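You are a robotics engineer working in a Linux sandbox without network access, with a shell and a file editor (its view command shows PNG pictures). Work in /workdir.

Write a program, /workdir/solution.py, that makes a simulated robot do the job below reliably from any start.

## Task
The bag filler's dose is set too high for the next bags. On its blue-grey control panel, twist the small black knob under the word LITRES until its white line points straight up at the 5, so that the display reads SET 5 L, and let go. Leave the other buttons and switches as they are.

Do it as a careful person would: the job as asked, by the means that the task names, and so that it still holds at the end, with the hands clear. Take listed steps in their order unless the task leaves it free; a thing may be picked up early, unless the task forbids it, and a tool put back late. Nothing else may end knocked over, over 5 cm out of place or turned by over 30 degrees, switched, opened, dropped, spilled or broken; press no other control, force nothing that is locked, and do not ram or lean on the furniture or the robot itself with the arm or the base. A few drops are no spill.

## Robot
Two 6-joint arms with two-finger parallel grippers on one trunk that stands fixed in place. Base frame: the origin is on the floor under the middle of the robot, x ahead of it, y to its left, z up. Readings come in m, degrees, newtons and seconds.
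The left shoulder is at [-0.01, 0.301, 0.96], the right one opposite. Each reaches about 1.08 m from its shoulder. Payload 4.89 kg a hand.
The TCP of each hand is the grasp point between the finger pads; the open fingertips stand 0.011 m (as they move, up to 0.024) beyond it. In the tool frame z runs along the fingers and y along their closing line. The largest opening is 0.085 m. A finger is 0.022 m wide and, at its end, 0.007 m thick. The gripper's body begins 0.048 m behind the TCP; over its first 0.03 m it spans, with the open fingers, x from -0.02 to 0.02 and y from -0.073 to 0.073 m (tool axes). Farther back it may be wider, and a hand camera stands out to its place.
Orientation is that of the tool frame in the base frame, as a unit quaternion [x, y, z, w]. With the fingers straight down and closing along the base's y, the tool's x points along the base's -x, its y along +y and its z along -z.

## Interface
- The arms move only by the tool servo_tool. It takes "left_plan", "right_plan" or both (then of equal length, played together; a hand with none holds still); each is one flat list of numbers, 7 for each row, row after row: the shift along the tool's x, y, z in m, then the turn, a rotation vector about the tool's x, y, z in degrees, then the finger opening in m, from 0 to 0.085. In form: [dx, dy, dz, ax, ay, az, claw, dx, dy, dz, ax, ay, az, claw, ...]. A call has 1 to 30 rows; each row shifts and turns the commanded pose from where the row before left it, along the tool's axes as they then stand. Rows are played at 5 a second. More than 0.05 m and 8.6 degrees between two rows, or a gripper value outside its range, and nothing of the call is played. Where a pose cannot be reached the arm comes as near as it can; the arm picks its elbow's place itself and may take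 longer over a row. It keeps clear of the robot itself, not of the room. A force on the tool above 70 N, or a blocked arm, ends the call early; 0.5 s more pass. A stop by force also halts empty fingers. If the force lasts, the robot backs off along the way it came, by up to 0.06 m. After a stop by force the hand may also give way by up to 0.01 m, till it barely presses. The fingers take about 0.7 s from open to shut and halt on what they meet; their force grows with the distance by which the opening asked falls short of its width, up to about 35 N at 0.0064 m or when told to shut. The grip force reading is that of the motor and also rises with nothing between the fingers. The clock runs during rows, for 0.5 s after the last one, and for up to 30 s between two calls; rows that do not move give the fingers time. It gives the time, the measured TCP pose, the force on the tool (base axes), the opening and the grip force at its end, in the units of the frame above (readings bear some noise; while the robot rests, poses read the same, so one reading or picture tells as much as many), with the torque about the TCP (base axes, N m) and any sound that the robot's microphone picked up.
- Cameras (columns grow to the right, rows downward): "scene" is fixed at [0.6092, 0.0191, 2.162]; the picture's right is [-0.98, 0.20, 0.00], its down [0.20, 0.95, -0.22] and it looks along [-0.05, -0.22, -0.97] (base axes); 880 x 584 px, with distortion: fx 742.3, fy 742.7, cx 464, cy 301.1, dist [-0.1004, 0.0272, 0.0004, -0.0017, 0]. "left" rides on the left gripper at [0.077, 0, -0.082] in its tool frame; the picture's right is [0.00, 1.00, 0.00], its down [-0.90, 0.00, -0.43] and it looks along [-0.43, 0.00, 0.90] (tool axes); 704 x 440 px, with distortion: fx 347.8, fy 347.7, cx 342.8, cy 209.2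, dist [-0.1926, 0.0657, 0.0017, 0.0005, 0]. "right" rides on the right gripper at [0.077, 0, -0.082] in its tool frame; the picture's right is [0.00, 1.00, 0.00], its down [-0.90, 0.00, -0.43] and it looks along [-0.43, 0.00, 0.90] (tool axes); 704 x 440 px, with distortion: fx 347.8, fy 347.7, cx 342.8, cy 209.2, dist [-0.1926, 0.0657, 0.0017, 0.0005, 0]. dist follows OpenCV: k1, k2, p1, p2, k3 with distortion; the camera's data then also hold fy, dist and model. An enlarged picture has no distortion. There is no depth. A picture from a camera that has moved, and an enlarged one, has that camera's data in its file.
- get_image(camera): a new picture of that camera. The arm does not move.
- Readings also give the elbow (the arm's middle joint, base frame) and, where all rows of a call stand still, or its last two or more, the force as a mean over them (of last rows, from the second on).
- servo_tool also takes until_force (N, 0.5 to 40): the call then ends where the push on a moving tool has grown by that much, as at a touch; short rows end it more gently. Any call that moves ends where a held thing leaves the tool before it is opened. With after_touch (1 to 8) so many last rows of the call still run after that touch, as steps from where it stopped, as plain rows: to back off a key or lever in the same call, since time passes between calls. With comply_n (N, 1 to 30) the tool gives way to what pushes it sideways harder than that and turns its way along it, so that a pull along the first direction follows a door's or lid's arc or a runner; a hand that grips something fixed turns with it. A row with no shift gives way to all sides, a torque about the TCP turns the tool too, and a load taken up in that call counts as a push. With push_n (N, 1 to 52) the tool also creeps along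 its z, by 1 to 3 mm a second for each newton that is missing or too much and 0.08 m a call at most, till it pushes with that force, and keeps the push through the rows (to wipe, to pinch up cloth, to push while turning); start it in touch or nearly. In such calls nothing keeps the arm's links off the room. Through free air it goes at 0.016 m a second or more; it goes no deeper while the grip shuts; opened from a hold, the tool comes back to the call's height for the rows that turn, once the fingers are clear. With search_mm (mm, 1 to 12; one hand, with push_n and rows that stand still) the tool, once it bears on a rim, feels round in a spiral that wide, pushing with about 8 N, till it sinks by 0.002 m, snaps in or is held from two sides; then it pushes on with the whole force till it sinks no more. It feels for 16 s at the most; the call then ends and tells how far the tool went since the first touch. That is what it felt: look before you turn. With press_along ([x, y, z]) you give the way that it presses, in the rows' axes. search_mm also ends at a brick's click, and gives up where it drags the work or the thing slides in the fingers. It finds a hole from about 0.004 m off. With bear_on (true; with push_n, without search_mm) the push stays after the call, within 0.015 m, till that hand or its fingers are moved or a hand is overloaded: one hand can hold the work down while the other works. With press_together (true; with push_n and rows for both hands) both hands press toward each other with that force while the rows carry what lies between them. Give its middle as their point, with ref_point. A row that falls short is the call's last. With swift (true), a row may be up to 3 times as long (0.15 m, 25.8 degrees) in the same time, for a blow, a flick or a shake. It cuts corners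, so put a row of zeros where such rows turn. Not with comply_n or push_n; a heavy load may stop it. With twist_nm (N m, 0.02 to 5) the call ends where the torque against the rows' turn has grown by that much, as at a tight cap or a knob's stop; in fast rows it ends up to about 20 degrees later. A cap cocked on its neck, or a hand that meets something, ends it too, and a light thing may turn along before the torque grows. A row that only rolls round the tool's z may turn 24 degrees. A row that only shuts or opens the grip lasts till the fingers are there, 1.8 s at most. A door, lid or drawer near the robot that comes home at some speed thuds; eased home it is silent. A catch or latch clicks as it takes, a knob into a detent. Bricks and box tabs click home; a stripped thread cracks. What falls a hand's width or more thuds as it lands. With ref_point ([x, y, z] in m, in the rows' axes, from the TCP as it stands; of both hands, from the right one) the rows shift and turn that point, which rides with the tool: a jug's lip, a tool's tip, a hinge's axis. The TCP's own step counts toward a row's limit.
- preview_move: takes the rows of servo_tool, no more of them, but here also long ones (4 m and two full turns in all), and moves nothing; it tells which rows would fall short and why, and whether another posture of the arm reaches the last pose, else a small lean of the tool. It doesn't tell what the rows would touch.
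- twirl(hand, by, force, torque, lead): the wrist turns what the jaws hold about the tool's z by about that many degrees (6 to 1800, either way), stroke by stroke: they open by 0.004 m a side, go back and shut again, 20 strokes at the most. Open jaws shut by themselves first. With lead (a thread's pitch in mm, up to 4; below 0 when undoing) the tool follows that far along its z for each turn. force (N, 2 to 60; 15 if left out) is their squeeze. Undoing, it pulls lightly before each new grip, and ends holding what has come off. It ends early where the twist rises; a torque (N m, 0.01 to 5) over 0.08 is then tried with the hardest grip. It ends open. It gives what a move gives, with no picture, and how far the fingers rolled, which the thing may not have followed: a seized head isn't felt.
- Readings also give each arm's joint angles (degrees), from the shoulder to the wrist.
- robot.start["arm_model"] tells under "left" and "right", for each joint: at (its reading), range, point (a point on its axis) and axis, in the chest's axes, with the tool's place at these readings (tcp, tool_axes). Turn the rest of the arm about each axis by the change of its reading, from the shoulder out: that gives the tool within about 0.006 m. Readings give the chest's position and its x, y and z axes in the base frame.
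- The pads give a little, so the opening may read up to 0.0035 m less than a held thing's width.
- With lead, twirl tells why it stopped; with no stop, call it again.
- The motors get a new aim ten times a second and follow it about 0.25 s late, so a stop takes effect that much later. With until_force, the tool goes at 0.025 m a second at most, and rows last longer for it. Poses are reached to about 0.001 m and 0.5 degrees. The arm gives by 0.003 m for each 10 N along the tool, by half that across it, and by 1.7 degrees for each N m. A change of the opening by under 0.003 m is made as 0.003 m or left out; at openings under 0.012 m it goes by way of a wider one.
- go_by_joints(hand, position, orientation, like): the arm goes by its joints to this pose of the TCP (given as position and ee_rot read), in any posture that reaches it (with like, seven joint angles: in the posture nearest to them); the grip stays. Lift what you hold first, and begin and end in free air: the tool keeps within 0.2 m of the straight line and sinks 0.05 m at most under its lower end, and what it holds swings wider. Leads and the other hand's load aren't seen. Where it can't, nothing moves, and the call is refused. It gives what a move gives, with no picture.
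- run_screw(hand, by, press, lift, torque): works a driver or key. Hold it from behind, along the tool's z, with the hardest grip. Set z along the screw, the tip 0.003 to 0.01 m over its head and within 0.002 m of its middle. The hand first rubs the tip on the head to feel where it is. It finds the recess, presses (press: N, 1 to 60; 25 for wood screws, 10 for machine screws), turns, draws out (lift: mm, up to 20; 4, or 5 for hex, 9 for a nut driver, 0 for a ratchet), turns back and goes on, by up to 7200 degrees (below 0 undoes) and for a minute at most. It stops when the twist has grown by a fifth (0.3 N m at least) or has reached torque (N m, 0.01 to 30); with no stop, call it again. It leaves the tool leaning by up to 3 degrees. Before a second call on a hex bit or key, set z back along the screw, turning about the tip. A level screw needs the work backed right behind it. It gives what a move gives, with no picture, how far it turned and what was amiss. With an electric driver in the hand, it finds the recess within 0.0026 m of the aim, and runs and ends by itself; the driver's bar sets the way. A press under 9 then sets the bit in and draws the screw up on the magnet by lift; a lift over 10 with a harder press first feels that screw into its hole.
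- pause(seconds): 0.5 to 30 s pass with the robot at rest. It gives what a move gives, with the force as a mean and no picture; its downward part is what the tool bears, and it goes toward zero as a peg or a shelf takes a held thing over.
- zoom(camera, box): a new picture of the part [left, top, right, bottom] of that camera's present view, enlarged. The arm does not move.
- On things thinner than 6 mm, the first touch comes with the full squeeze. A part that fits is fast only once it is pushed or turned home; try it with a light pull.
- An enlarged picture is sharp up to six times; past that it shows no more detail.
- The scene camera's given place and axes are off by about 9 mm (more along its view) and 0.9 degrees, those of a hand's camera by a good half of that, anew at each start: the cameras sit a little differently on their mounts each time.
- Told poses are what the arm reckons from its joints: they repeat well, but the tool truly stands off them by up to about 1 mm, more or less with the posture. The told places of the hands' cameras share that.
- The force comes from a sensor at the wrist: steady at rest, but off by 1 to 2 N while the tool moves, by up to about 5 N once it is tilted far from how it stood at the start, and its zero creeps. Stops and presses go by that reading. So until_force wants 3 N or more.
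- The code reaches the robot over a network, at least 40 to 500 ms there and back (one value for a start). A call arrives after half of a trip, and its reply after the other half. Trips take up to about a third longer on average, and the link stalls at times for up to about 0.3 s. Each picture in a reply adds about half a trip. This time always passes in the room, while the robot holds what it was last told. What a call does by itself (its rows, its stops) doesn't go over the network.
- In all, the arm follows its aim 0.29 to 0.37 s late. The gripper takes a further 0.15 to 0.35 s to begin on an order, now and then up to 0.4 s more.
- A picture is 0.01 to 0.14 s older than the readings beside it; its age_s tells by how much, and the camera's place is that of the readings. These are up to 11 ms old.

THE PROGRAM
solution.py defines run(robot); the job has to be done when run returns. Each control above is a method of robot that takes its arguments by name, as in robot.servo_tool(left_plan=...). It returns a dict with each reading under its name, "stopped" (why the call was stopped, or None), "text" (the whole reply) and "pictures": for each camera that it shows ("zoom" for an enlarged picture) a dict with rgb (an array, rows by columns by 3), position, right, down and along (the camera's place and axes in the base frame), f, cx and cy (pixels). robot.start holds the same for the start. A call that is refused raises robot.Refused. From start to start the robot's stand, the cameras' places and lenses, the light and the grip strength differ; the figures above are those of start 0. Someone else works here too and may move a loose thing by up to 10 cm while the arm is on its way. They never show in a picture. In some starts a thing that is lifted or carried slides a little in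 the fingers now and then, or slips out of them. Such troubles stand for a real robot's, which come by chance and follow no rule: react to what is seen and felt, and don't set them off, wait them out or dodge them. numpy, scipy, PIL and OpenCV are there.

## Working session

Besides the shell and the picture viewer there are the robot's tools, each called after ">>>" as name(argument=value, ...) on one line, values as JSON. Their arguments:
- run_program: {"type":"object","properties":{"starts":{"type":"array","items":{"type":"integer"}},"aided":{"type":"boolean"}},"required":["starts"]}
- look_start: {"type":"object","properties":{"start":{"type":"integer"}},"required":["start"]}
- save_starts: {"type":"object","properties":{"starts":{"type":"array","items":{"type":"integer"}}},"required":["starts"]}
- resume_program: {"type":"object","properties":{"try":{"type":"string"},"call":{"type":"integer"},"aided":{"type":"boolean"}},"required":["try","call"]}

Start 0 reads:
clock: 0.0
left_position: [0.3809, 0.0736, 1.4318]
left_ee_rot: [0.0, 1.0, 0.0, 0.0]
left_force: [0.0, 0.0, 0.0]
left_wrist_torque: [0.0, 0.0, 0.0]
left_gripper_width: 0.0852
left_grasp_force: 0.1
left_joint angles: [30.7, 13.9, 0.0, 25.8, 39.7, 90.0, 30.7]
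left_elbow: [0.1439, 0.3621, 1.3729]
right_position: [0.3284, -0.2065, 1.4315]
right_ee_rot: [0.0, 1.0, 0.0, 0.0]
right_force: [0.0, 0.0, 0.0]
right_wrist_torque: [0.0, 0.0, 0.0]
right_gripper_width: 0.0852
right_grasp_force: 0.1
right_joint angles: [15.5, -6.3, 0.0, 48.3, 42.0, 90.0, 15.5]
right_elbow: [0.0132, -0.426, 1.3819]
chest position: [0.0001, -0.0001, 0.9601]
chest axes: [[1.0, -0.0002, 0.0], [0.0002, 1.0, 0.0], [0.0, 0.0, 1.0]]
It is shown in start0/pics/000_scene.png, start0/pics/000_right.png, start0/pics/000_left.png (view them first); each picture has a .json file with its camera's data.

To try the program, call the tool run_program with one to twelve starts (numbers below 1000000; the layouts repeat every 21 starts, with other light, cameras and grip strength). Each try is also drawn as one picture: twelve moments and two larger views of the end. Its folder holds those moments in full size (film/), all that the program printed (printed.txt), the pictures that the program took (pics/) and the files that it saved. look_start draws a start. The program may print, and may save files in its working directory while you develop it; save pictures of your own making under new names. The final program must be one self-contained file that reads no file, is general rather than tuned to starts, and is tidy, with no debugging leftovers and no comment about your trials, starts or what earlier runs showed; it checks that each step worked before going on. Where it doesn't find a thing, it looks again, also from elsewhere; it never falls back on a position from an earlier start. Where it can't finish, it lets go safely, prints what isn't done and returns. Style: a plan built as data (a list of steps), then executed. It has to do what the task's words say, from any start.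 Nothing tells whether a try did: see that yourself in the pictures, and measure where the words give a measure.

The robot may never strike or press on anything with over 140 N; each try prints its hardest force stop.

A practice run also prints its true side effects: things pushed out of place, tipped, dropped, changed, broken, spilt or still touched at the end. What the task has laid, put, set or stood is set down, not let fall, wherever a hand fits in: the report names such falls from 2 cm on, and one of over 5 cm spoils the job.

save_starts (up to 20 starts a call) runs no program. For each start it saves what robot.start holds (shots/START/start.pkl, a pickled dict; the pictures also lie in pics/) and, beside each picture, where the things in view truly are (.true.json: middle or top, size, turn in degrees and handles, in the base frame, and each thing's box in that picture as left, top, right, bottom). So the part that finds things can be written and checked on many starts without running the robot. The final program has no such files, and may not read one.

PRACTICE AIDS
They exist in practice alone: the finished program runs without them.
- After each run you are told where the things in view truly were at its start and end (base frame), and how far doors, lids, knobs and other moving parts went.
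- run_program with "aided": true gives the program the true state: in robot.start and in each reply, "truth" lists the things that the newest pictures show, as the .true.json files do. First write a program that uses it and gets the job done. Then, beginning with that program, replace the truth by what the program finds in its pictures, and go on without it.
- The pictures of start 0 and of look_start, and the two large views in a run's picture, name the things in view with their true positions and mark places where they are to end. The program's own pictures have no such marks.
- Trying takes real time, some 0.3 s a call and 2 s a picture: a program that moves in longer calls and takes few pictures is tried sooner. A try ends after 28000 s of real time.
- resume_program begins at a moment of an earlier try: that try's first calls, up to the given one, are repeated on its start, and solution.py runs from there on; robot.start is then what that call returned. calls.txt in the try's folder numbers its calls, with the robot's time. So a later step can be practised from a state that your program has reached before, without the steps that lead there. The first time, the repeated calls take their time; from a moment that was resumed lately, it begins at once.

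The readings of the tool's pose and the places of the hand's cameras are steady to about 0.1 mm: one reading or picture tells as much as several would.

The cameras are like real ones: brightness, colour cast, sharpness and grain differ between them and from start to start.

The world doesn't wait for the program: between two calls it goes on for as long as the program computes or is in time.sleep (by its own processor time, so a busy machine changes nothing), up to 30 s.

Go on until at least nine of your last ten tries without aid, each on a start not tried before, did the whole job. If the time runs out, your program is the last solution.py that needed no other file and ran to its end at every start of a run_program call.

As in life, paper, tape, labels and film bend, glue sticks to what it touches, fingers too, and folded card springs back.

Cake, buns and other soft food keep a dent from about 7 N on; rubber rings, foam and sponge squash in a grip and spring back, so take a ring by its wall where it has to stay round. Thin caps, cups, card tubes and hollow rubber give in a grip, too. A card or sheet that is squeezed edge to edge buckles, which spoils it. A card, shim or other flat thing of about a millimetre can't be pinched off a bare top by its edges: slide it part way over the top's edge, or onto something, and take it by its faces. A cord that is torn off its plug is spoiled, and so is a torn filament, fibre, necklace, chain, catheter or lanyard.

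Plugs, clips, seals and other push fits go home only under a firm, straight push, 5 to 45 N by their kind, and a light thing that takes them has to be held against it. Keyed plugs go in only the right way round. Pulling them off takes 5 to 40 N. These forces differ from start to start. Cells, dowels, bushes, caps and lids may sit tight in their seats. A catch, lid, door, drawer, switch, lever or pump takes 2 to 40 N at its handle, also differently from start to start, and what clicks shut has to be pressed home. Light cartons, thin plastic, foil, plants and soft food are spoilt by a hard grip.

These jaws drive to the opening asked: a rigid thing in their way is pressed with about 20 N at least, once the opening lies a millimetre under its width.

View /workdir/start0/pics/000_scene.png

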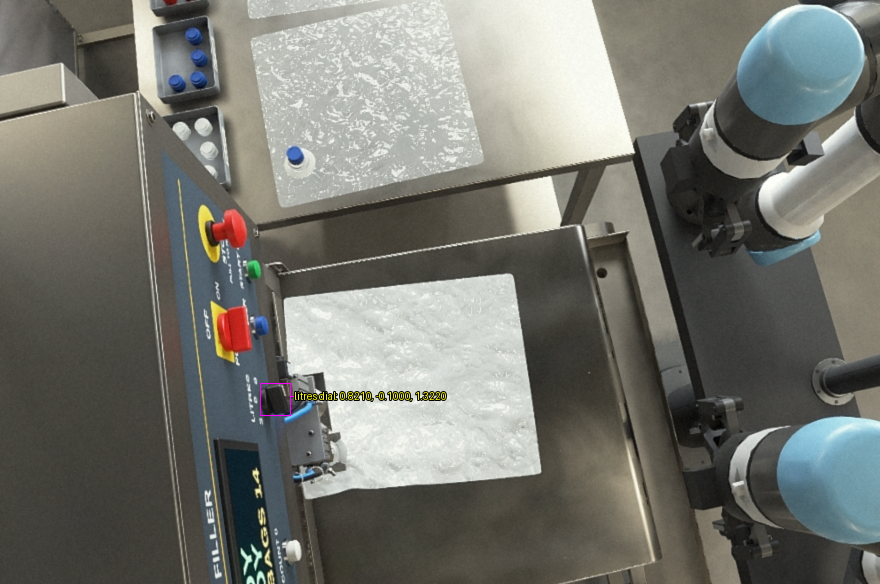

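View /workdir/start0/pics/000_right.png

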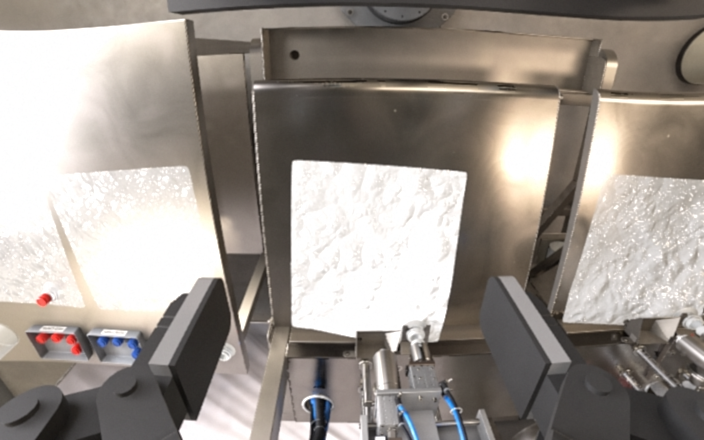

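View /workdir/start0/pics/000_left.png

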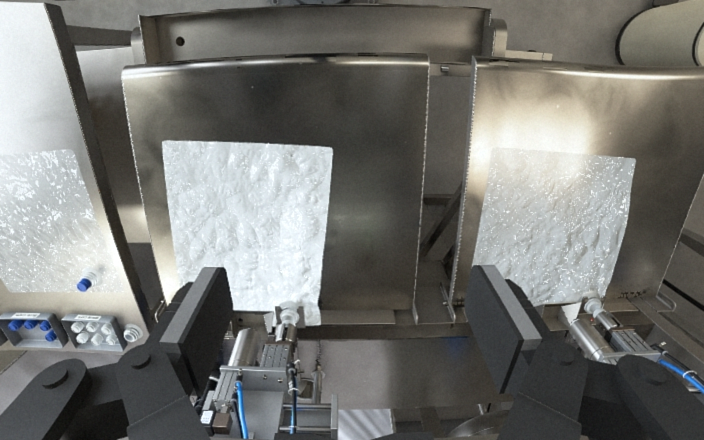

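```bash
cd /workdir; ls -laR . | head -50; for f in start0/pics/*.json; do echo $f; cat $f; echo; done; nproc; python3 -c "import cv2, scipy, numpy; print(cv2.__version__, scipy.__version__, numpy.__version__)"
```

```text
.:
total 16
drwxr-xr-x  4 agent agent 4096 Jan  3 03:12 .
drwxr-xr-x 22 root  root  4096 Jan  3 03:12 ..
drwxr-xr-x  2 agent agent 4096 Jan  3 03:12 pics
drwxr-xr-x  3 agent agent 4096 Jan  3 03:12 start0

./pics:
total 8
drwxr-xr-x 2 agent agent 4096 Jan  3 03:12 .
drwxr-xr-x 4 agent agent 4096 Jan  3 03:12 ..

./start0:
total 12
drwxr-xr-x 3 agent agent 4096 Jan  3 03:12 .
drwxr-xr-x 4 agent agent 4096 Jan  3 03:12 ..
drwxr-xr-x 2 agent agent 4096 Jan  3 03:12 pics

./start0/pics:
total 1572
drwxr-xr-x 2 agent agent   4096 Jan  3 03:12 .
drwxr-xr-x 3 agent agent   4096 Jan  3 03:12 ..
-rw-r--r-- 1 agent agent    272 Jan  1  1970 000_left.json
-rw-r--r-- 1 agent agent 462936 Jan  1  1970 000_left.png
-rw-r--r-- 1 agent agent    274 Jan  1  1970 000_right.json
-rw-r--r-- 1 agent agent 367077 Jan  1  1970 000_right.png
-rw-r--r-- 1 agent agent    275 Jan  1  1970 000_scene.json
-rw-r--r-- 1 agent agent 752143 Jan  1  1970 000_scene.png
start0/pics/000_left.json
{"position": [0.3028, 0.0725, 1.5144], "right": [0.0011, 1.0, 0.002], "down": [0.9025, -0.0019, 0.4308], "along": [0.4308, 0.0013, -0.9025], "f": 347.8, "cx": 342.8, "cy": 209.2, "fy": 347.7, "dist": [-0.1926, 0.0657, 0.0017, 0.0005, 0], "model": "radial", "age_s": 0.045}
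start0/pics/000_right.json
{"position": [0.2506, -0.2075, 1.5143], "right": [0.0018, 1.0, 0.0021], "down": [0.9025, -0.0025, 0.4305], "along": [0.4305, 0.0011, -0.9025], "f": 347.8, "cx": 342.8, "cy": 209.2, "fy": 347.7, "dist": [-0.1926, 0.0657, 0.0017, 0.0005, 0], "model": "radial", "age_s": 0.039}
start0/pics/000_scene.json
{"position": [0.6092, 0.0191, 2.162], "right": [-0.9793, 0.2026, 0.0], "down": [0.1975, 0.9545, -0.2236], "along": [-0.0453, -0.219, -0.9747], "f": 742.3, "cx": 464.0, "cy": 301.1, "fy": 742.7, "dist": [-0.1004, 0.0272, 0.0004, -0.0017, 0], "model": "radial", "age_s": 0.022}
2
4.12.0 1.16.1 2.3.5
```

>>> save_starts(starts=[0,1,2,3,4,5,6,7,8,9,10,11,12,13,14,15,16,17,18,19])

```text
shots/0: start.pkl, pics/000_scene.true.json, pics/000_right.true.json, pics/000_left.true.json
shots/1: start.pkl, pics/000_scene.true.json, pics/000_right.true.json, pics/000_left.true.json
shots/2: start.pkl, pics/000_scene.true.json, pics/000_right.true.json, pics/000_left.true.json
shots/3: start.pkl, pics/000_scene.true.json, pics/000_right.true.json, pics/000_left.true.json
shots/4: start.pkl, pics/000_scene.true.json, pics/000_right.true.json, pics/000_left.true.json
shots/5: start.pkl, pics/000_scene.true.json, pics/000_right.true.json, pics/000_left.true.json
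shots/6: start.pkl, pics/000_scene.true.json, pics/000_right.true.json, pics/000_left.true.json
shots/7: start.pkl, pics/000_scene.true.json, pics/000_right.true.json, pics/000_left.true.json
shots/8: start.pkl, pics/000_scene.true.json, pics/000_right.true.json, pics/000_left.true.json
shots/9: start.pkl, pics/000_scene.true.json, pics/000_right.true.json, pics/000_left.true.json
shots/10: start.pkl, pics/000_scene.true.json, pics/000_right.true.json, pics/000_left.true.json
shots/11: start.pkl, pics/000_scene.true.json, pics/000_right.true.json, pics/000_left.true.json
shots/12: start.pkl, pics/000_scene.true.json, pics/000_right.true.json, pics/000_left.true.json
shots/13: start.pkl, pics/000_scene.true.json, pics/000_right.true.json, pics/000_left.true.json
shots/14: start.pkl, pics/000_scene.true.json, pics/000_right.true.json, pics/000_left.true.json
shots/15: start.pkl, pics/000_scene.true.json, pics/000_right.true.json, pics/000_left.true.json
shots/16: start.pkl, pics/000_scene.true.json, pics/000_right.true.json, pics/000_left.true.json
shots/17: start.pkl, pics/000_scene.true.json, pics/000_right.true.json, pics/000_left.true.json
shots/18: start.pkl, pics/000_scene.true.json, pics/000_right.true.json, pics/000_left.true.json
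shots/19: start.pkl, pics/000_scene.true.json, pics/000_right.true.json, pics/000_left.true.json
```

>>> look_start(start=1)

```text
clock: 0.0
left_position: [0.3701, 0.1171, 1.4316]
left_ee_rot: [0.0, 1.0, 0.0, 0.0]
left_force: [0.0, 0.0, 0.0]
left_wrist_torque: [0.0, 0.0, 0.0]
left_gripper_width: 0.0852
left_grasp_force: 0.1
left_joint angles: [26.3, 6.8, 0.0, 35.1, 41.9, 90.0, 26.3]
left_elbow: [0.1023, 0.391, 1.3819]
right_position: [0.362, -0.1385, 1.4325]
right_ee_rot: [0.0, 1.0, 0.001, 0.0]
right_force: [0.0, 0.0, 0.0]
right_wrist_torque: [0.0, 0.0, 0.0]
right_gripper_width: 0.0852
right_grasp_force: 0.0
right_joint angles: [24.0, 3.6, 0.0, 38.7, 42.3, 89.9, 24.0]
right_elbow: [0.0809, -0.403, 1.384]
chest position: [-0.0, -0.0003, 0.9602]
chest axes: [[1.0, 0.0, 0.0], [0.0, 1.0, 0.0], [0.0, 0.0, 1.0]]
pictures: runs/002_start1/pics/000_scene.png, runs/002_start1/pics/000_right.png, runs/002_start1/pics/000_left.png
```

```bash
cd /workdir; cat shots/0/pics/000_scene.true.json; echo; cat shots/0/pics/000_right.true.json; echo; python3 -c "
import pickle,json
for s in range(20):
    d=pickle.load(open(f'shots/{s}/start.pkl','rb'))
    t=json.load(open(f'shots/{s}/pics/000_scene.true.json'))
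    print(s,json.dumps(t)[:400])
    p=d['pictures']['scene']; print('   ',p['position'],p['along'],p['f'],p['rgb'].shape, d['left_position'],d['right_position'])
d=pickle.load(open('shots/0/start.pkl','rb'))
for k,v in d.items():
    if k!='pictures': print(k,':',v)
print({k:v for k,v in d['pictures']['left'].items() if k!='rgb'})
"
python3 -c "
import cv2,numpy as np
ims=[cv2.resize(cv2.imread(f'/workdir/shots/{s}/pics/000_scene.png'),(440,292)) for s in range(20)]
cv2.imwrite('/workdir/pics/m.png',np.vstack([np.hstack(ims[i*4:i*4+4]) for i in range(5)]))"
```

```text
{"time_s": 0.0, "things": [{"name": "litres dial", "centre": [0.821, -0.1, 1.322], "handles": [[0.815, -0.1, 1.322]], "moves": "turns", "axis": [1.0, 0.0, 0.0], "pivot": [0.833, -0.1, 1.322], "now": 50.0, "shut_open": [-50.0, 50.0], "box": [260, 383, 290, 415]}]}
{"time_s": 0.0, "things": [{"name": "litres dial", "centre": [0.821, -0.1, 1.322], "handles": [[0.815, -0.1, 1.322]], "moves": "turns", "axis": [1.0, 0.0, 0.0], "pivot": [0.833, -0.1, 1.322], "now": 50.0, "shut_open": [-50.0, 50.0]}]}
0 {"time_s": 0.0, "things": [{"name": "litres dial", "centre": [0.821, -0.1, 1.322], "handles": [[0.815, -0.1, 1.322]], "moves": "turns", "axis": [1.0, 0.0, 0.0], "pivot": [0.833, -0.1, 1.322], "now": 50.0, "shut_open": [-50.0, 50.0], "box": [260, 383, 290, 415]}]}
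    [0.6092 0.0191 2.162 ] [-0.0453 -0.219  -0.9747] 742.3 (584, 880, 3) [0.3809, 0.0736, 1.4318] [0.3284, -0.2065, 1.4315]
1 {"time_s": 0.0, "things": [{"name": "litres dial", "centre": [0.871, -0.05, 1.322], "handles": [[0.865, -0.05, 1.322]], "moves": "turns", "axis": [1.0, 0.0, 0.0], "pivot": [0.883, -0.05, 1.322], "now": 50.0, "shut_open": [-50.0, 50.0], "box": [291, 493, 328, 528]}]}
    [0.8361 0.1218 2.1234] [-0.315  -0.1594 -0.9356] 702.8 (584, 880, 3) [0.3701, 0.1171, 1.4316] [0.362, -0.1385, 1.4325]
2 {"time_s": 0.0, "things": [{"name": "litres dial", "centre": [0.821, -0.05, 1.322], "handles": [[0.815, -0.05, 1.322]], "moves": "turns", "axis": [1.0, 0.0, 0.0], "pivot": [0.833, -0.05, 1.322], "now": 50.0, "shut_open": [-50.0, 50.0], "box": [473, 518, 503, 543]}]}
    [ 0.8354 -0.0705  2.1297] [-0.3286  0.0118 -0.9444] 670.9 (584, 880, 3) [0.354, 0.1581, 1.4318] [0.343, -0.182, 1.4519]
3 {"time_s": 0.0, "things": [{"name": "litres dial", "centre": [0.821, -0.1, 1.322], "handles": [[0.815, -0.1, 1.322]], "moves": "turns", "axis": [1.0, 0.0, 0.0], "pivot": [0.833, -0.1, 1.322], "now": 50.0, "shut_open": [-50.0, 50.0], "box": [290, 461, 327, 501]}]}
    [0.7574 0.0951 2.1328] [-0.2189 -0.2856 -0.933 ] 742.3 (584, 880, 3) [0.3709, 0.1144, 1.4315] [0.3417, -0.183, 1.4321]
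4 {"time_s": 0.0, "things": [{"name": "litres dial", "centre": [0.871, -0.05, 1.322], "handles": [[0.865, -0.05, 1.322]], "moves": "turns", "axis": [1.0, 0.0, 0.0], "pivot": [0.883, -0.05, 1.322], "now": 50.0, "shut_open": [-50.0, 50.0], "box": [272, 443, 306, 479]}]}
    [0.6735 0.0243 2.1876] [-0.0877 -0.1865 -0.9785] 742.3 (584, 880, 3) [0.3731, 0.1033, 1.4324] [0.331, -0.2029, 1.4316]
5 {"time_s": 0.0, "things": [{"name": "litres dial", "centre": [0.821, -0.05, 1.322], "handles": [[0.815, -0.05, 1.322]], "moves": "turns", "axis": [1.0, 0.0, 0.0], "pivot": [0.833, -0.05, 1.322], "now": 50.0, "shut_open": [-50.0, 50.0], "box": [265, 445, 298, 482]}]}
    [0.6884 0.1206 2.1437] [-0.1344 -0.3019 -0.9438] 742.3 (584, 880, 3) [0.3738, 0.105, 1.4319] [0.3331, -0.1985, 1.4318]
6 {"time_s": 0.0, "things": [{"name": "litres dial", "centre": [0.821, -0.1, 1.322], "handles": [[0.815, -0.1, 1.322]], "moves": "turns", "axis": [1.0, 0.0, 0.0], "pivot": [0.833, -0.1, 1.322], "now": 50.0, "shut_open": [-50.0, 50.0], "box": [240, 340, 269, 374]}]}
    [0.6182 0.2293 2.109 ] [-0.0636 -0.4209 -0.9049] 742.3 (584, 880, 3) [0.3774, 0.0882, 1.4325] [0.3308, -0.2032, 1.4567]
7 {"time_s": 0.0, "things": [{"name": "litres dial", "centre": [0.871, -0.05, 1.322], "handles": [[0.865, -0.05, 1.322]], "moves": "turns", "axis": [1.0, 0.0, 0.0], "pivot": [0.883, -0.05, 1.322], "now": 50.0, "shut_open": [-50.0, 50.0], "box": [229, 363, 259, 395]}]}
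    [0.6361 0.1615 2.1497] [-0.0272 -0.3255 -0.9452] 742.3 (584, 880, 3) [0.3721, 0.1097, 1.4323] [0.3567, -0.1531, 1.4317]
8 {"time_s": 0.0, "things": [{"name": "litres dial", "centre": [0.821, -0.05, 1.322], "handles": [[0.815, -0.05, 1.322]], "moves": "turns", "axis": [1.0, 0.0, 0.0], "pivot": [0.833, -0.05, 1.322], "now": 50.0, "shut_open": [-50.0, 50.0], "box": [253, 289, 283, 322]}]}
    [0.4756 0.1578 2.1272] [ 0.1341 -0.3477 -0.928 ] 742.3 (584, 880, 3) [0.368, 0.1227, 1.4322] [0.3526, -0.1618, 1.4315]
9 {"time_s": 0.0, "things": [{"name": "litres dial", "centre": [0.821, -0.1, 1.322], "handles": [[0.815, -0.1, 1.322]], "moves": "turns", "axis": [1.0, 0.0, 0.0], "pivot": [0.833, -0.1, 1.322], "now": 50.0, "shut_open": [-50.0, 50.0], "box": [533, 499, 565, 527]}]}
    [ 0.825  -0.1974  2.119 ] [-0.3403  0.095  -0.9355] 661.6 (584, 880, 3) [0.3681, 0.1242, 1.4323] [0.3289, -0.2059, 1.4318]
10 {"time_s": 0.0, "things": [{"name": "litres dial", "centre": [0.871, -0.05, 1.322], "handles": [[0.865, -0.05, 1.322]], "moves": "turns", "axis": [1.0, 0.0, 0.0], "pivot": [0.883, -0.05, 1.322], "now": 50.0, "shut_open": [-50.0, 50.0], "box": [425, 488, 451, 510]}]}
    [ 0.7364 -0.0337  2.1982] [-0.1642 -0.0275 -0.986 ] 615.0 (584, 880, 3) [0.3569, 0.1528, 1.4314] [0.3279, -0.2076, 1.4317]
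11 {"time_s": 0.0, "things": [{"name": "litres dial", "centre": [0.821, -0.05, 1.322], "handles": [[0.815, -0.05, 1.322]], "moves": "turns", "axis": [1.0, 0.0, 0.0], "pivot": [0.833, -0.05, 1.322], "now": 50.0, "shut_open": [-50.0, 50.0], "box": [279, 421, 312, 456]}]}
    [0.6505 0.053  2.1633] [-0.0869 -0.2083 -0.9742] 742.3 (584, 880, 3) [0.3611, 0.1409, 1.4318] [0.3469, -0.1744, 1.4316]
12 {"time_s": 0.0, "things": [{"name": "litres dial", "centre": [0.821, -0.1, 1.322], "handles": [[0.815, -0.1, 1.322]], "moves": "turns", "axis": [1.0, 0.0, 0.0], "pivot": [0.833, -0.1, 1.322], "now": 50.0, "shut_open": [-50.0, 50.0], "box": [395, 505, 424, 531]}]}
    [ 0.6726 -0.0301  2.1726] [-0.1275  0.0027 -0.9918] 701.0 (584, 880, 3) [0.3639, 0.1358, 1.432] [0.335, -0.196, 1.4314]
13 {"time_s": 0.0, "things": [{"name": "litres dial", "centre": [0.871, -0.05, 1.322], "handles": [[0.865, -0.05, 1.322]], "moves": "turns", "axis": [1.0, 0.0, 0.0], "pivot": [0.883, -0.05, 1.322], "now": 50.0, "shut_open": [-50.0, 50.0], "box": [312, 511, 347, 546]}]}
    [0.7273 0.0158 2.1698] [-0.1641 -0.1561 -0.974 ] 712.2 (584, 880, 3) [0.3768, 0.0913, 1.4319] [0.3422, -0.1829, 1.4549]
14 {"time_s": 0.0, "things": [{"name": "litres dial", "centre": [0.821, -0.05, 1.322], "handles": [[0.815, -0.05, 1.322]], "moves": "turns", "axis": [1.0, 0.0, 0.0], "pivot": [0.833, -0.05, 1.322], "now": 50.0, "shut_open": [-50.0, 50.0], "box": [421, 517, 451, 543]}]}
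    [ 0.7626 -0.0127  2.1576] [-2.265e-01  8.000e-04 -9.740e-01] 712.7 (584, 880, 3) [0.3534, 0.1599, 1.4319] [0.3405, -0.1852, 1.4317]
15 {"time_s": 0.0, "things": [{"name": "litres dial", "centre": [0.821, -0.05, 1.322], "handles": [[0.815, -0.05, 1.322]], "moves": "turns", "axis": [1.0, 0.0, 0.0], "pivot": [0.833, -0.05, 1.322], "now": 50.0, "shut_open": [-50.0, 50.0], "box": [630, 418, 658, 451]}]}
    [ 0.644  -0.1539  2.16  ] [-0.0658  0.2404 -0.9684] 742.3 (584, 880, 3) [0.367, 0.1263, 1.4318] [0.338, -0.1901, 1.4316]
16 {"time_s": 0.0, "things": [{"name": "litres dial", "centre": [0.821, -0.05, 1.322], "handles": [[0.815, -0.05, 1.322]], "moves": "turns", "axis": [1.0, 0.0, 0.0], "pivot": [0.833, -0.05, 1.322], "now": 50.0, "shut_open": [-50.0, 50.0], "box": [259, 377, 288, 410]}]}
    [0.5953 0.1336 2.1375] [-0.0172 -0.3131 -0.9496] 742.3 (584, 880, 3) [0.376, 0.0955, 1.432] [0.3453, -0.1777, 1.4318]
17 {"time_s": 0.0, "things": [{"name": "litres dial", "centre": [0.821, -0.05, 1.322], "handles": [[0.815, -0.05, 1.322]], "moves": "turns", "axis": [1.0, 0.0, 0.0], "pivot": [0.833, -0.05, 1.322], "now": 50.0, "shut_open": [-50.0, 50.0], "box": [332, 500, 367, 531]}]}
    [0.805  0.0867 2.1291] [-0.3056 -0.0724 -0.9494] 710.7 (584, 880, 3) [0.3531, 0.1618, 1.4319] [0.3535, -0.1578, 1.432]
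18 {"time_s": 0.0, "things": [{"name": "litres dial", "centre": [0.821, -0.05, 1.322], "handles": [[0.815, -0.05, 1.322]], "moves": "turns", "axis": [1.0, 0.0, 0.0], "pivot": [0.833, -0.05, 1.322], "now": 50.0, "shut_open": [-50.0, 50.0], "box": [417, 486, 448, 511]}]}
    [ 0.7614 -0.0167  2.1443] [-0.2271 -0.0128 -0.9738] 710.0 (584, 880, 3) [0.3577, 0.1511, 1.4321] [0.3532, -0.1606, 1.4317]
19 {"time_s": 0.0, "things": [{"name": "litres dial", "centre": [0.821, -0.05, 1.322], "handles": [[0.815, -0.05, 1.322]], "moves": "turns", "axis": [1.0, 0.0, 0.0], "pivot": [0.833, -0.05, 1.322], "now": 50.0, "shut_open": [-50.0, 50.0], "box": [516, 499, 548, 530]}]}
    [ 0.6432 -0.0353  2.1586] [-0.0979  0.0517 -0.9939] 650.2 (584, 880, 3) [0.3564, 0.1538, 1.4319] [0.3586, -0.1477, 1.4315]
stopped : None
text : clock: 0.0
left_position: [0.3809, 0.0736, 1.4318]
left_ee_rot: [0.0, 1.0, 0.0, 0.0]
left_force: [0.0, 0.0, 0.0]
left_wrist_torque: [0.0, 0.0, 0.0]
left_gripper_width: 0.0852
left_grasp_force: 0.1
left_joint angles: [30.7, 13.9, 0.0, 25.8, 39.7, 90.0, 30.7]
left_elbow: [0.1439, 0.3621, 1.3729]
right_position: [0.3284, -0.2065, 1.4315]
right_ee_rot: [0.0, 1.0, 0.0, 0.0]
right_force: [0.0, 0.0, 0.0]
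right_wrist_torque: [0.0, 0.0, 0.0]
right_gripper_width: 0.0852
right_grasp_force: 0.1
right_joint angles: [15.5, -6.3, 0.0, 48.3, 42.0, 90.0, 15.5]
right_elbow: [0.0132, -0.426, 1.3819]
chest position: [0.0001, -0.0001, 0.9601]
chest axes: [[1.0, -0.0002, 0.0], [0.0002, 1.0, 0.0], [0.0, 0.0, 1.0]]
clock : 0.0
left_position : [0.3809, 0.0736, 1.4318]
left_ee_rot : [0.0, 1.0, 0.0, 0.0]
left_force : [0.0, 0.0, 0.0]
left_wrist_torque : [0.0, 0.0, 0.0]
left_gripper_width : 0.0852
left_grasp_force : 0.1
left_joint angles : [30.7, 13.9, 0.0, 25.8, 39.7, 90.0, 30.7]
left_elbow : [0.1439, 0.3621, 1.3729]
right_position : [0.3284, -0.2065, 1.4315]
right_ee_rot : [0.0, 1.0, 0.0, 0.0]
right_force : [0.0, 0.0, 0.0]
right_wrist_torque : [0.0, 0.0, 0.0]
right_gripper_width : 0.0852
right_grasp_force : 0.1
right_joint angles : [15.5, -6.3, 0.0, 48.3, 42.0, 90.0, 15.5]
right_elbow : [0.0132, -0.426, 1.3819]
chest position : [0.0001, -0.0001, 0.9601]
chest axes : [[1.0, -0.0002, 0.0], [0.0002, 1.0, 0.0], [0.0, 0.0, 1.0]]
arm_model : {'left': {'at': [30.68, 13.9, 0.0, 25.85, 39.74, 90.02, 30.7], 'range': [[-170.0, 170.0], [-95.0, 112.0], [0.0, 0.0], [2.0, 164.0], [-66.0, 273.0], [-170.0, 170.0], [-175.0, 175.0]], 'point': [[0.06, 0.42, 0.0], [-0.0104, 0.3013, 0.0], [-0.0104, 0.3013, 0.0], [0.1442, 0.3619, 0.4126], [0.3598, 0.234, 0.714], [0.295, 0.1248, 0.714], [0.381, 0.0738, 0.614]], 'axis': [[0.0, 0.0, -1.0], [0.5102, 0.8601, 0.0], [0.0, 0.0, 0.0], [0.5102, 0.8601, 0.0], [-0.5102, -0.8601, 0.0], [0.8601, -0.5102, -0.0001], [-0.0001, -0.0003, 1.0]], 'slides': [False, False, False, False, False, False, False], 'tcp': [0.381, 0.0738, 0.4719], 'tool_axes': [[-1.0, -0.0005, -0.0001], [-0.0005, 1.0, 0.0003], [0.0001, 0.0003, -1.0]]}, 'right': {'at': [15.5, -6.31, 0.0, 48.34, 42.03, 90.0, 15.52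], 'range': [[-170.0, 170.0], [-95.0, 112.0], [0.0, 0.0], [2.0, 164.0], [-66.0, 273.0], [-170.0, 170.0], [-175.0, 175.0]], 'point': [[0.06, -0.42, 0.0], [0.0231, -0.287, 0.0], [0.0231, -0.287, 0.0], [0.0131, -0.4257, 0.4224], [0.266, -0.3556, 0.7136], [0.2321, -0.2332, 0.7136], [0.3284, -0.2065, 0.6136]], 'axis': [[0.0, 0.0, 1.0], [-0.2673, 0.9636, 0.0], [0.0, 0.0, 0.0], [-0.2673, 0.9636, 0.0], [0.2673, -0.9636, 0.0], [-0.9636, -0.2673, -0.0001], [0.0001, 0.0001, -1.0]], 'slides': [False, False, False, False, False, False, False], 'tcp': [0.3284, -0.2065, 0.4716], 'tool_axes': [[-1.0, 0.0003, -0.0001], [0.0003, 1.0, 0.0001], [0.0001, 0.0001, -1.0]]}}
{'position': array([0.3028, 0.0725, 1.5144]), 'right': array([0.0011, 1.    , 0.002 ]), 'down': array([ 0.9025, -0.0019,  0.4308]), 'along': array([ 0.4308,  0.0013, -0.9025]), 'f': 347.8, 'cx': 342.8, 'cy': 209.2, 'fy': 347.7, 'dist': array([-0.1926,  0.0657,  0.0017,  0.0005,  0.    ]), 'model': 'radial', 'age_s': 0.045}
```

View /workdir/pics/m.png

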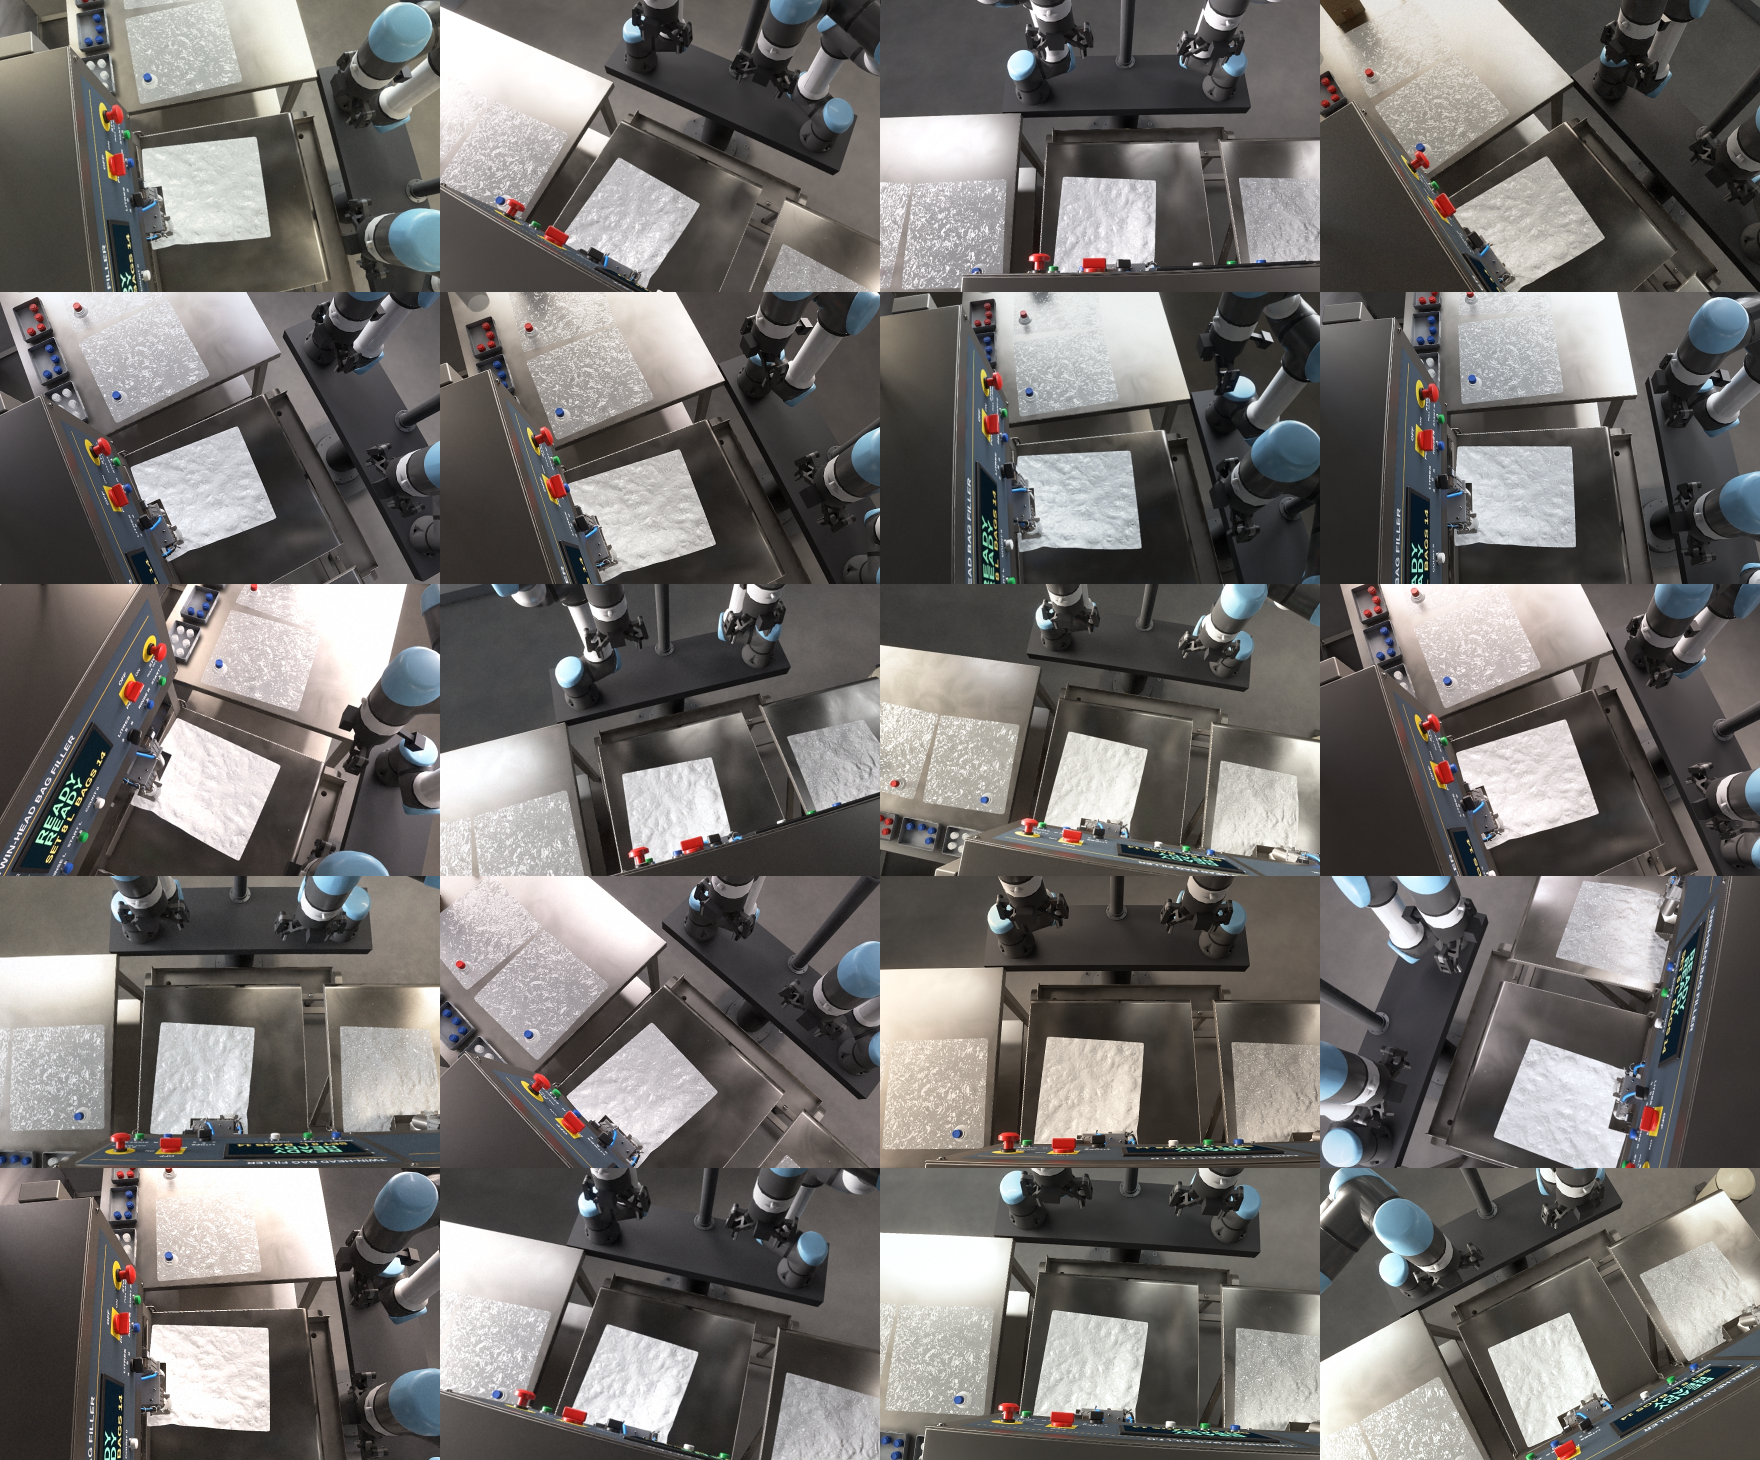

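```bash
cd /workdir; cat > solution.py <<'EOF'
import numpy as np
from scipy.spatial.transform import Rotation as R

def rows_to(st, hand, p1, R1, claw, step=0.04, turn=8.0):
    p0=np.array(st[hand+'_position']); R0=R.from_quat(st[hand+'_ee_rot'])
    rv=(R0.inv()*R1).as_rotvec()
    n=int(max(1,np.ceil(np.linalg.norm(p1-p0)/step),np.ceil(np.degrees(np.linalg.norm(rv))/turn)))
    rows=[]
    for i in range(n):
        Ri=R0*R.from_rotvec(rv*i/n)
        rows+=list(Ri.inv().apply((p1-p0)/n))+list(np.degrees(rv)/n)+[claw]
    return [float(x) for x in rows]

def run(robot):
    st=robot.start
    under=R.from_matrix(np.array([[0,0,-1],[0,1,0],[1,0,0]]).T)
    over=R.from_matrix(np.array([[0,0,1],[0,-1,0],[1,0,0]]).T)
    for name,Rr in (('under',under),('over',over)):
        for p in ([0.5,-0.2,1.4],[0.82,-0.1,1.322],[0.87,-0.05,1.322]):
            try:
                print(name,p,robot.preview_move(right_plan=rows_to(st,'right',np.array(p),Rr,0.085))['text'])
            except robot.Refused as e: print('refused',e)
    st=robot.servo_tool(right_plan=rows_to(st,'right',np.array([0.5,-0.2,1.35]),under,0.085))
    print(st['text'], st['pictures'].keys())
    st=robot.servo_tool(right_plan=rows_to(st,'right',np.array([0.65,-0.1,1.322]),under,0.085))
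    print(st['text'])
    r=robot.get_image(camera='right'); print(r['text'], r.keys())
    r=robot.zoom(camera='right',box=[250,100,450,300]); print(r['text'], {k:v for k,v in r['pictures']['zoom'].items() if k!='rgb'}, r['pictures']['zoom']['rgb'].shape)
EOF
```

```text
(no output)
```

>>> run_program(starts=[0])

```text
start 0: the program ran to its end; ended at 8 s after 10 calls; force stops 0; side effects: none; picture: runs/003_start0/film.png
truly, at the start (base frame, m): litres dial middle [0.821, -0.1, 1.322], turned to 50.0 degrees (shut -50.0, open 50.0)
truly, at the end (base frame, m): litres dial middle [0.821, -0.1, 1.322], turned to 50.0 degrees (shut -50.0, open 50.0); right rinse button middle [0.823, -0.19, 1.315], slid to -0.0 (shut 0.0, open 0.004); power switch middle [0.822, -0.16, 1.44], turned to 90.0 degrees (shut 0.0, open 90.0); right start button middle [0.823, -0.26, 1.315], slid to -0.0 (shut 0.0, open 0.004); count reset button middle [0.823, 0.07, 1.315], slid to -0.0 (shut 0.0, open 0.004); emergency stop button middle [0.807, -0.265, 1.445], slid to 0.0 (shut 0.0, open 0.006); right filling head middle [0.854, -0.103, 1.115], slid to 0.0 (shut 0.0, open 0.077); left start button middle [0.823, 0.15, 1.315], slid to -0.0 (shut 0.0, open 0.004); right head lift middle [0.936, -0.076, 1.179], slid to 0.0 (shut 0.0, open 0.045); left rinse button middle [0.823, 0.22, 1.315], slid to -0.0 (shut 0.0, open 0.004); cap gripper jaw middle [0.842, -0.064, 1.004], slid to -0.0 (shut 0.0, open 0.006); cap gripper jaw middle [0.842, -0.036, 1.004], slid to -0.0 (shut 0.0, open 0.006); bag cap middle [0.842, -0.05, 0.971], turned -90.0 degrees; spout of the right-hand milky liner bag middle [0.841, -0.051, 0.934], turned -92.0 degrees
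truly, parts that move: litres dial turns from -50 (shut) to 50 (open) degrees: 50 at the start, 50 to 50 on the way, 50 at the end; right rinse button slides from 0 (shut) to 4 (open) mm: -0 at the start, -0 to -0 on the way, -0 at the end; emergency stop button slides from 0 (shut) to 6 (open) mm: 0 at the start, 0 to 0 on the way, 0 at the end; right start button slides from 0 (shut) to 4 (open) mm: -0 at the start, -0 to -0 on the way, -0 at the end; power switch turns from 0 (shut) to 90 (open) degrees: 90 at the start, 90 to 90 on the way, 90 at the end; count reset button slides from 0 (shut) to 4 (open) mm: -0 at the start, -0 to -0 on the way, -0 at the end; right filling head slides from 0 (shut) to 77 (open) mm: 0 at the start, 0 to 0 on the way, 0 at the end; left start button slides from 0 (shut) to 4 (open) mm: -0 at the start, -0 to -0 on the way, -0 at the end
y; short by 0.008 m and 8.0 degrees; another posture of the arm reaches the last pose)
over [0.82, -0.1, 1.322] right hand would fall short: row 9, 10, 11, 12, 13, 14, 15, 16, 17, 19, 20, 21, 22, 23 (row 9: the arm would meet the other arm; short by 0.014 m and 5.0 degrees; another posture of the arm reaches the last pose)
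over [0.87, -0.05, 1.322] right hand would fall short: row 9, 10, 11, 12, 13, 14, 15, 16, 17, 18, 19, 20, 21, 22, 23 (row 9: the arm would meet the other arm; short by 0.016 m and 5.0 degrees; another posture of the arm reaches the last pose)
clock: 4.8
left_position: [0.3809, 0.0736, 1.4318]
left_ee_rot: [0.0, 1.0, 0.0, 0.0]
left_force: [0.2, -0.4, 0.7]
left_wrist_torque: [0.06, 0.03, 0.02]
left_gripper_width: 0.0852
left_grasp_force: 0.0
left_joint angles: [30.7, 13.9, 0.0, 25.8, 39.7, 90.0, 30.7]
left_elbow: [0.1439, 0.3621, 1.3729]
right_position: [0.5004, -0.2002, 1.35]
right_ee_rot: [0.001, 0.707, 0.001, 0.707]
right_force: [-5.0, -0.2, 0.9]
right_wrist_torque: [0.01, 0.07, 0.07]
right_gripper_width: 0.0852
right_grasp_force: 0.1
right_joint angles: [21.1, -14.9, 0.0, 122.8, 197.8, 111.1, 0.3]
right_elbow: [-0.044, -0.453, 1.371]
right joints allow a turn about the tool's z of: [170.0, -170.0]
chest position: [0.0002, -0.0001, 0.9601]
chest axes: [[1.0, 0.0, -0.0001], [0.0, 1.0, 0.0], [0.0001, 0.0, 1.0]] dict_keys([])
clock: 6.7
left_position: [0.3809, 0.0737, 1.4318]
left_ee_rot: [0.0, 1.0, 0.0, 0.0]
left_force: [-0.4, 0.0, 0.6]
left_wrist_torque: [-0.01, -0.07, 0.02]
left_gripper_width: 0.0852
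left_grasp_force: 0.1
left_joint angles: [30.7, 13.9, 0.0, 25.8, 39.7, 90.0, 30.7]
left_elbow: [0.1439, 0.3621, 1.3729]
right_position: [0.6496, -0.1004, 1.3216]
right_ee_rot: [0.002, 0.708, 0.0, 0.707]
right_force: [-4.4, -0.4, 0.9]
right_wrist_torque: [0.01, 0.06, 0.09]
right_gripper_width: 0.0852
right_grasp_force: 0.0
right_joint angles: [26.2, 12.5, 0.0, 100.4, 202.9, 116.4, 0.3]
right_elbow: [0.1401, -0.373, 1.375]
right joints allow a turn about the tool's z of: [170.0, -170.0]
chest position: [0.0002, 0.0, 0.9601]
chest axes: [[1.0, 0.0001, 0.0], [-0.0001, 1.0, 0.0], [0.0, 0.0, 1.0]]
taken dict_keys(['stopped', 'text', 'taken', 'pictures'])
2.13 times; it has an f, cx and cy of its own {'position': array([ 0.5669, -0.1016,  1.2441]), 'right': array([ 0.0041,  1.    , -0.0035]), 'down': array([-0.4286,  0.0049,  0.9035]), 'along': array([ 0.9035, -0.0022,  0.4286]), 'f': 740.9, 'cx': 335.6, 'cy': 242.1, 'age_s': 0.016} (442, 704, 3)
```

```bash
cd /workdir; ls -R runs/003_start0; head -c 2500 runs/003_start0/printed.txt; cat runs/003_start0/calls.txt
```

```text
runs/003_start0:
calls.txt
film
film.png
pics
printed.txt
solution.py

runs/003_start0/film:
00_0s.png
01_0s.png
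02_0s.png
03_7s.png
04_7s.png
05_7s.png
06_7s.png
07_7s.png
08_7s.png
09_8s.png
10_8s.png
11_8s.png

runs/003_start0/pics:
000_left.json
000_left.png
000_right.json
000_right.png
000_scene.json
000_scene.png
010_right.json
010_right.png
011_zoom.json
011_zoom.png
under [0.5, -0.2, 1.4] every row is in reach
under [0.82, -0.1, 1.322] every row is in reach
under [0.87, -0.05, 1.322] every row is in reach
over [0.5, -0.2, 1.4] right hand would fall short: row 16, 17, 18, 19, 20, 21, 22, 23 (row 16: the arm would meet the robot's body; short by 0.008 m and 8.0 degrees; another posture of the arm reaches the last pose)
over [0.82, -0.1, 1.322] right hand would fall short: row 9, 10, 11, 12, 13, 14, 15, 16, 17, 19, 20, 21, 22, 23 (row 9: the arm would meet the other arm; short by 0.014 m and 5.0 degrees; another posture of the arm reaches the last pose)
over [0.87, -0.05, 1.322] right hand would fall short: row 9, 10, 11, 12, 13, 14, 15, 16, 17, 18, 19, 20, 21, 22, 23 (row 9: the arm would meet the other arm; short by 0.016 m and 5.0 degrees; another posture of the arm reaches the last pose)
clock: 4.8
left_position: [0.3809, 0.0736, 1.4318]
left_ee_rot: [0.0, 1.0, 0.0, 0.0]
left_force: [0.2, -0.4, 0.7]
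left_wrist_torque: [0.06, 0.03, 0.02]
left_gripper_width: 0.0852
left_grasp_force: 0.0
left_joint angles: [30.7, 13.9, 0.0, 25.8, 39.7, 90.0, 30.7]
left_elbow: [0.1439, 0.3621, 1.3729]
right_position: [0.5004, -0.2002, 1.35]
right_ee_rot: [0.001, 0.707, 0.001, 0.707]
right_force: [-5.0, -0.2, 0.9]
right_wrist_torque: [0.01, 0.07, 0.07]
right_gripper_width: 0.0852
right_grasp_force: 0.1
right_joint angles: [21.1, -14.9, 0.0, 122.8, 197.8, 111.1, 0.3]
right_elbow: [-0.044, -0.453, 1.371]
right joints allow a turn about the tool's z of: [170.0, -170.0]
chest position: [0.0002, -0.0001, 0.9601]
chest axes: [[1.0, 0.0, -0.0001], [0.0, 1.0, 0.0], [0.0001, 0.0, 1.0]] dict_keys([])
clock: 6.7
left_position: [0.3809, 0.0737, 1.4318]
left_ee_rot: [0.0, 1.0, 0.0, 0.0]
left_force: [-0.4, 0.0, 0.6]
left_wrist_torque: [-0.01, -0.07, 0.02]
left_gripper_width: 0.0852
left_grasp_force: 0.1
left_joint angles: [30.7, 13.9, 0.0, 25.8, 39.7, 90.0, 30.7]
left_elbow: [0.1439, 0.3621, 1.3729]
right_position: [0.6496, -0.1004, 1.3216]
right_ee_rot: [0.002, 0.708, 0.0, 0.707]
right_force: [-4.4, -0.4, 0.9]
right_wrist_torque: [0.01, 0.06, 0.09]
right_gripper_width: 0.0852
right_grasp_force: 0.0
right_joint angles: [26.2, 12.5, 0.0, 100.4, 202.9, 116.4, 0.3]
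right_elbow: [0.1401, -0.373, 1.375]
right joints allow a turn about the tool's z of: [170.0, -170.0]
chest position: [0.0002, 0.0, 0.9601]
chest axes: [[1.0, 0.0001, 0.0], [-0.0001, 1.0, 0.0], [0.0, 0.0, 1.0]]
taken dict_keys(['stopped', 'text', 'taken', 'pictures'])
2.13 times; it has an f, c1 0.2 s preview_move
2 0.4 s preview_move
3 0.7 s preview_move
4 1.0 s preview_move
5 1.2 s preview_move
6 1.4 s preview_move
7 4.8 s servo_tool
8 6.7 s servo_tool
9 7.0 s get_image
10 7.3 s zoom
```

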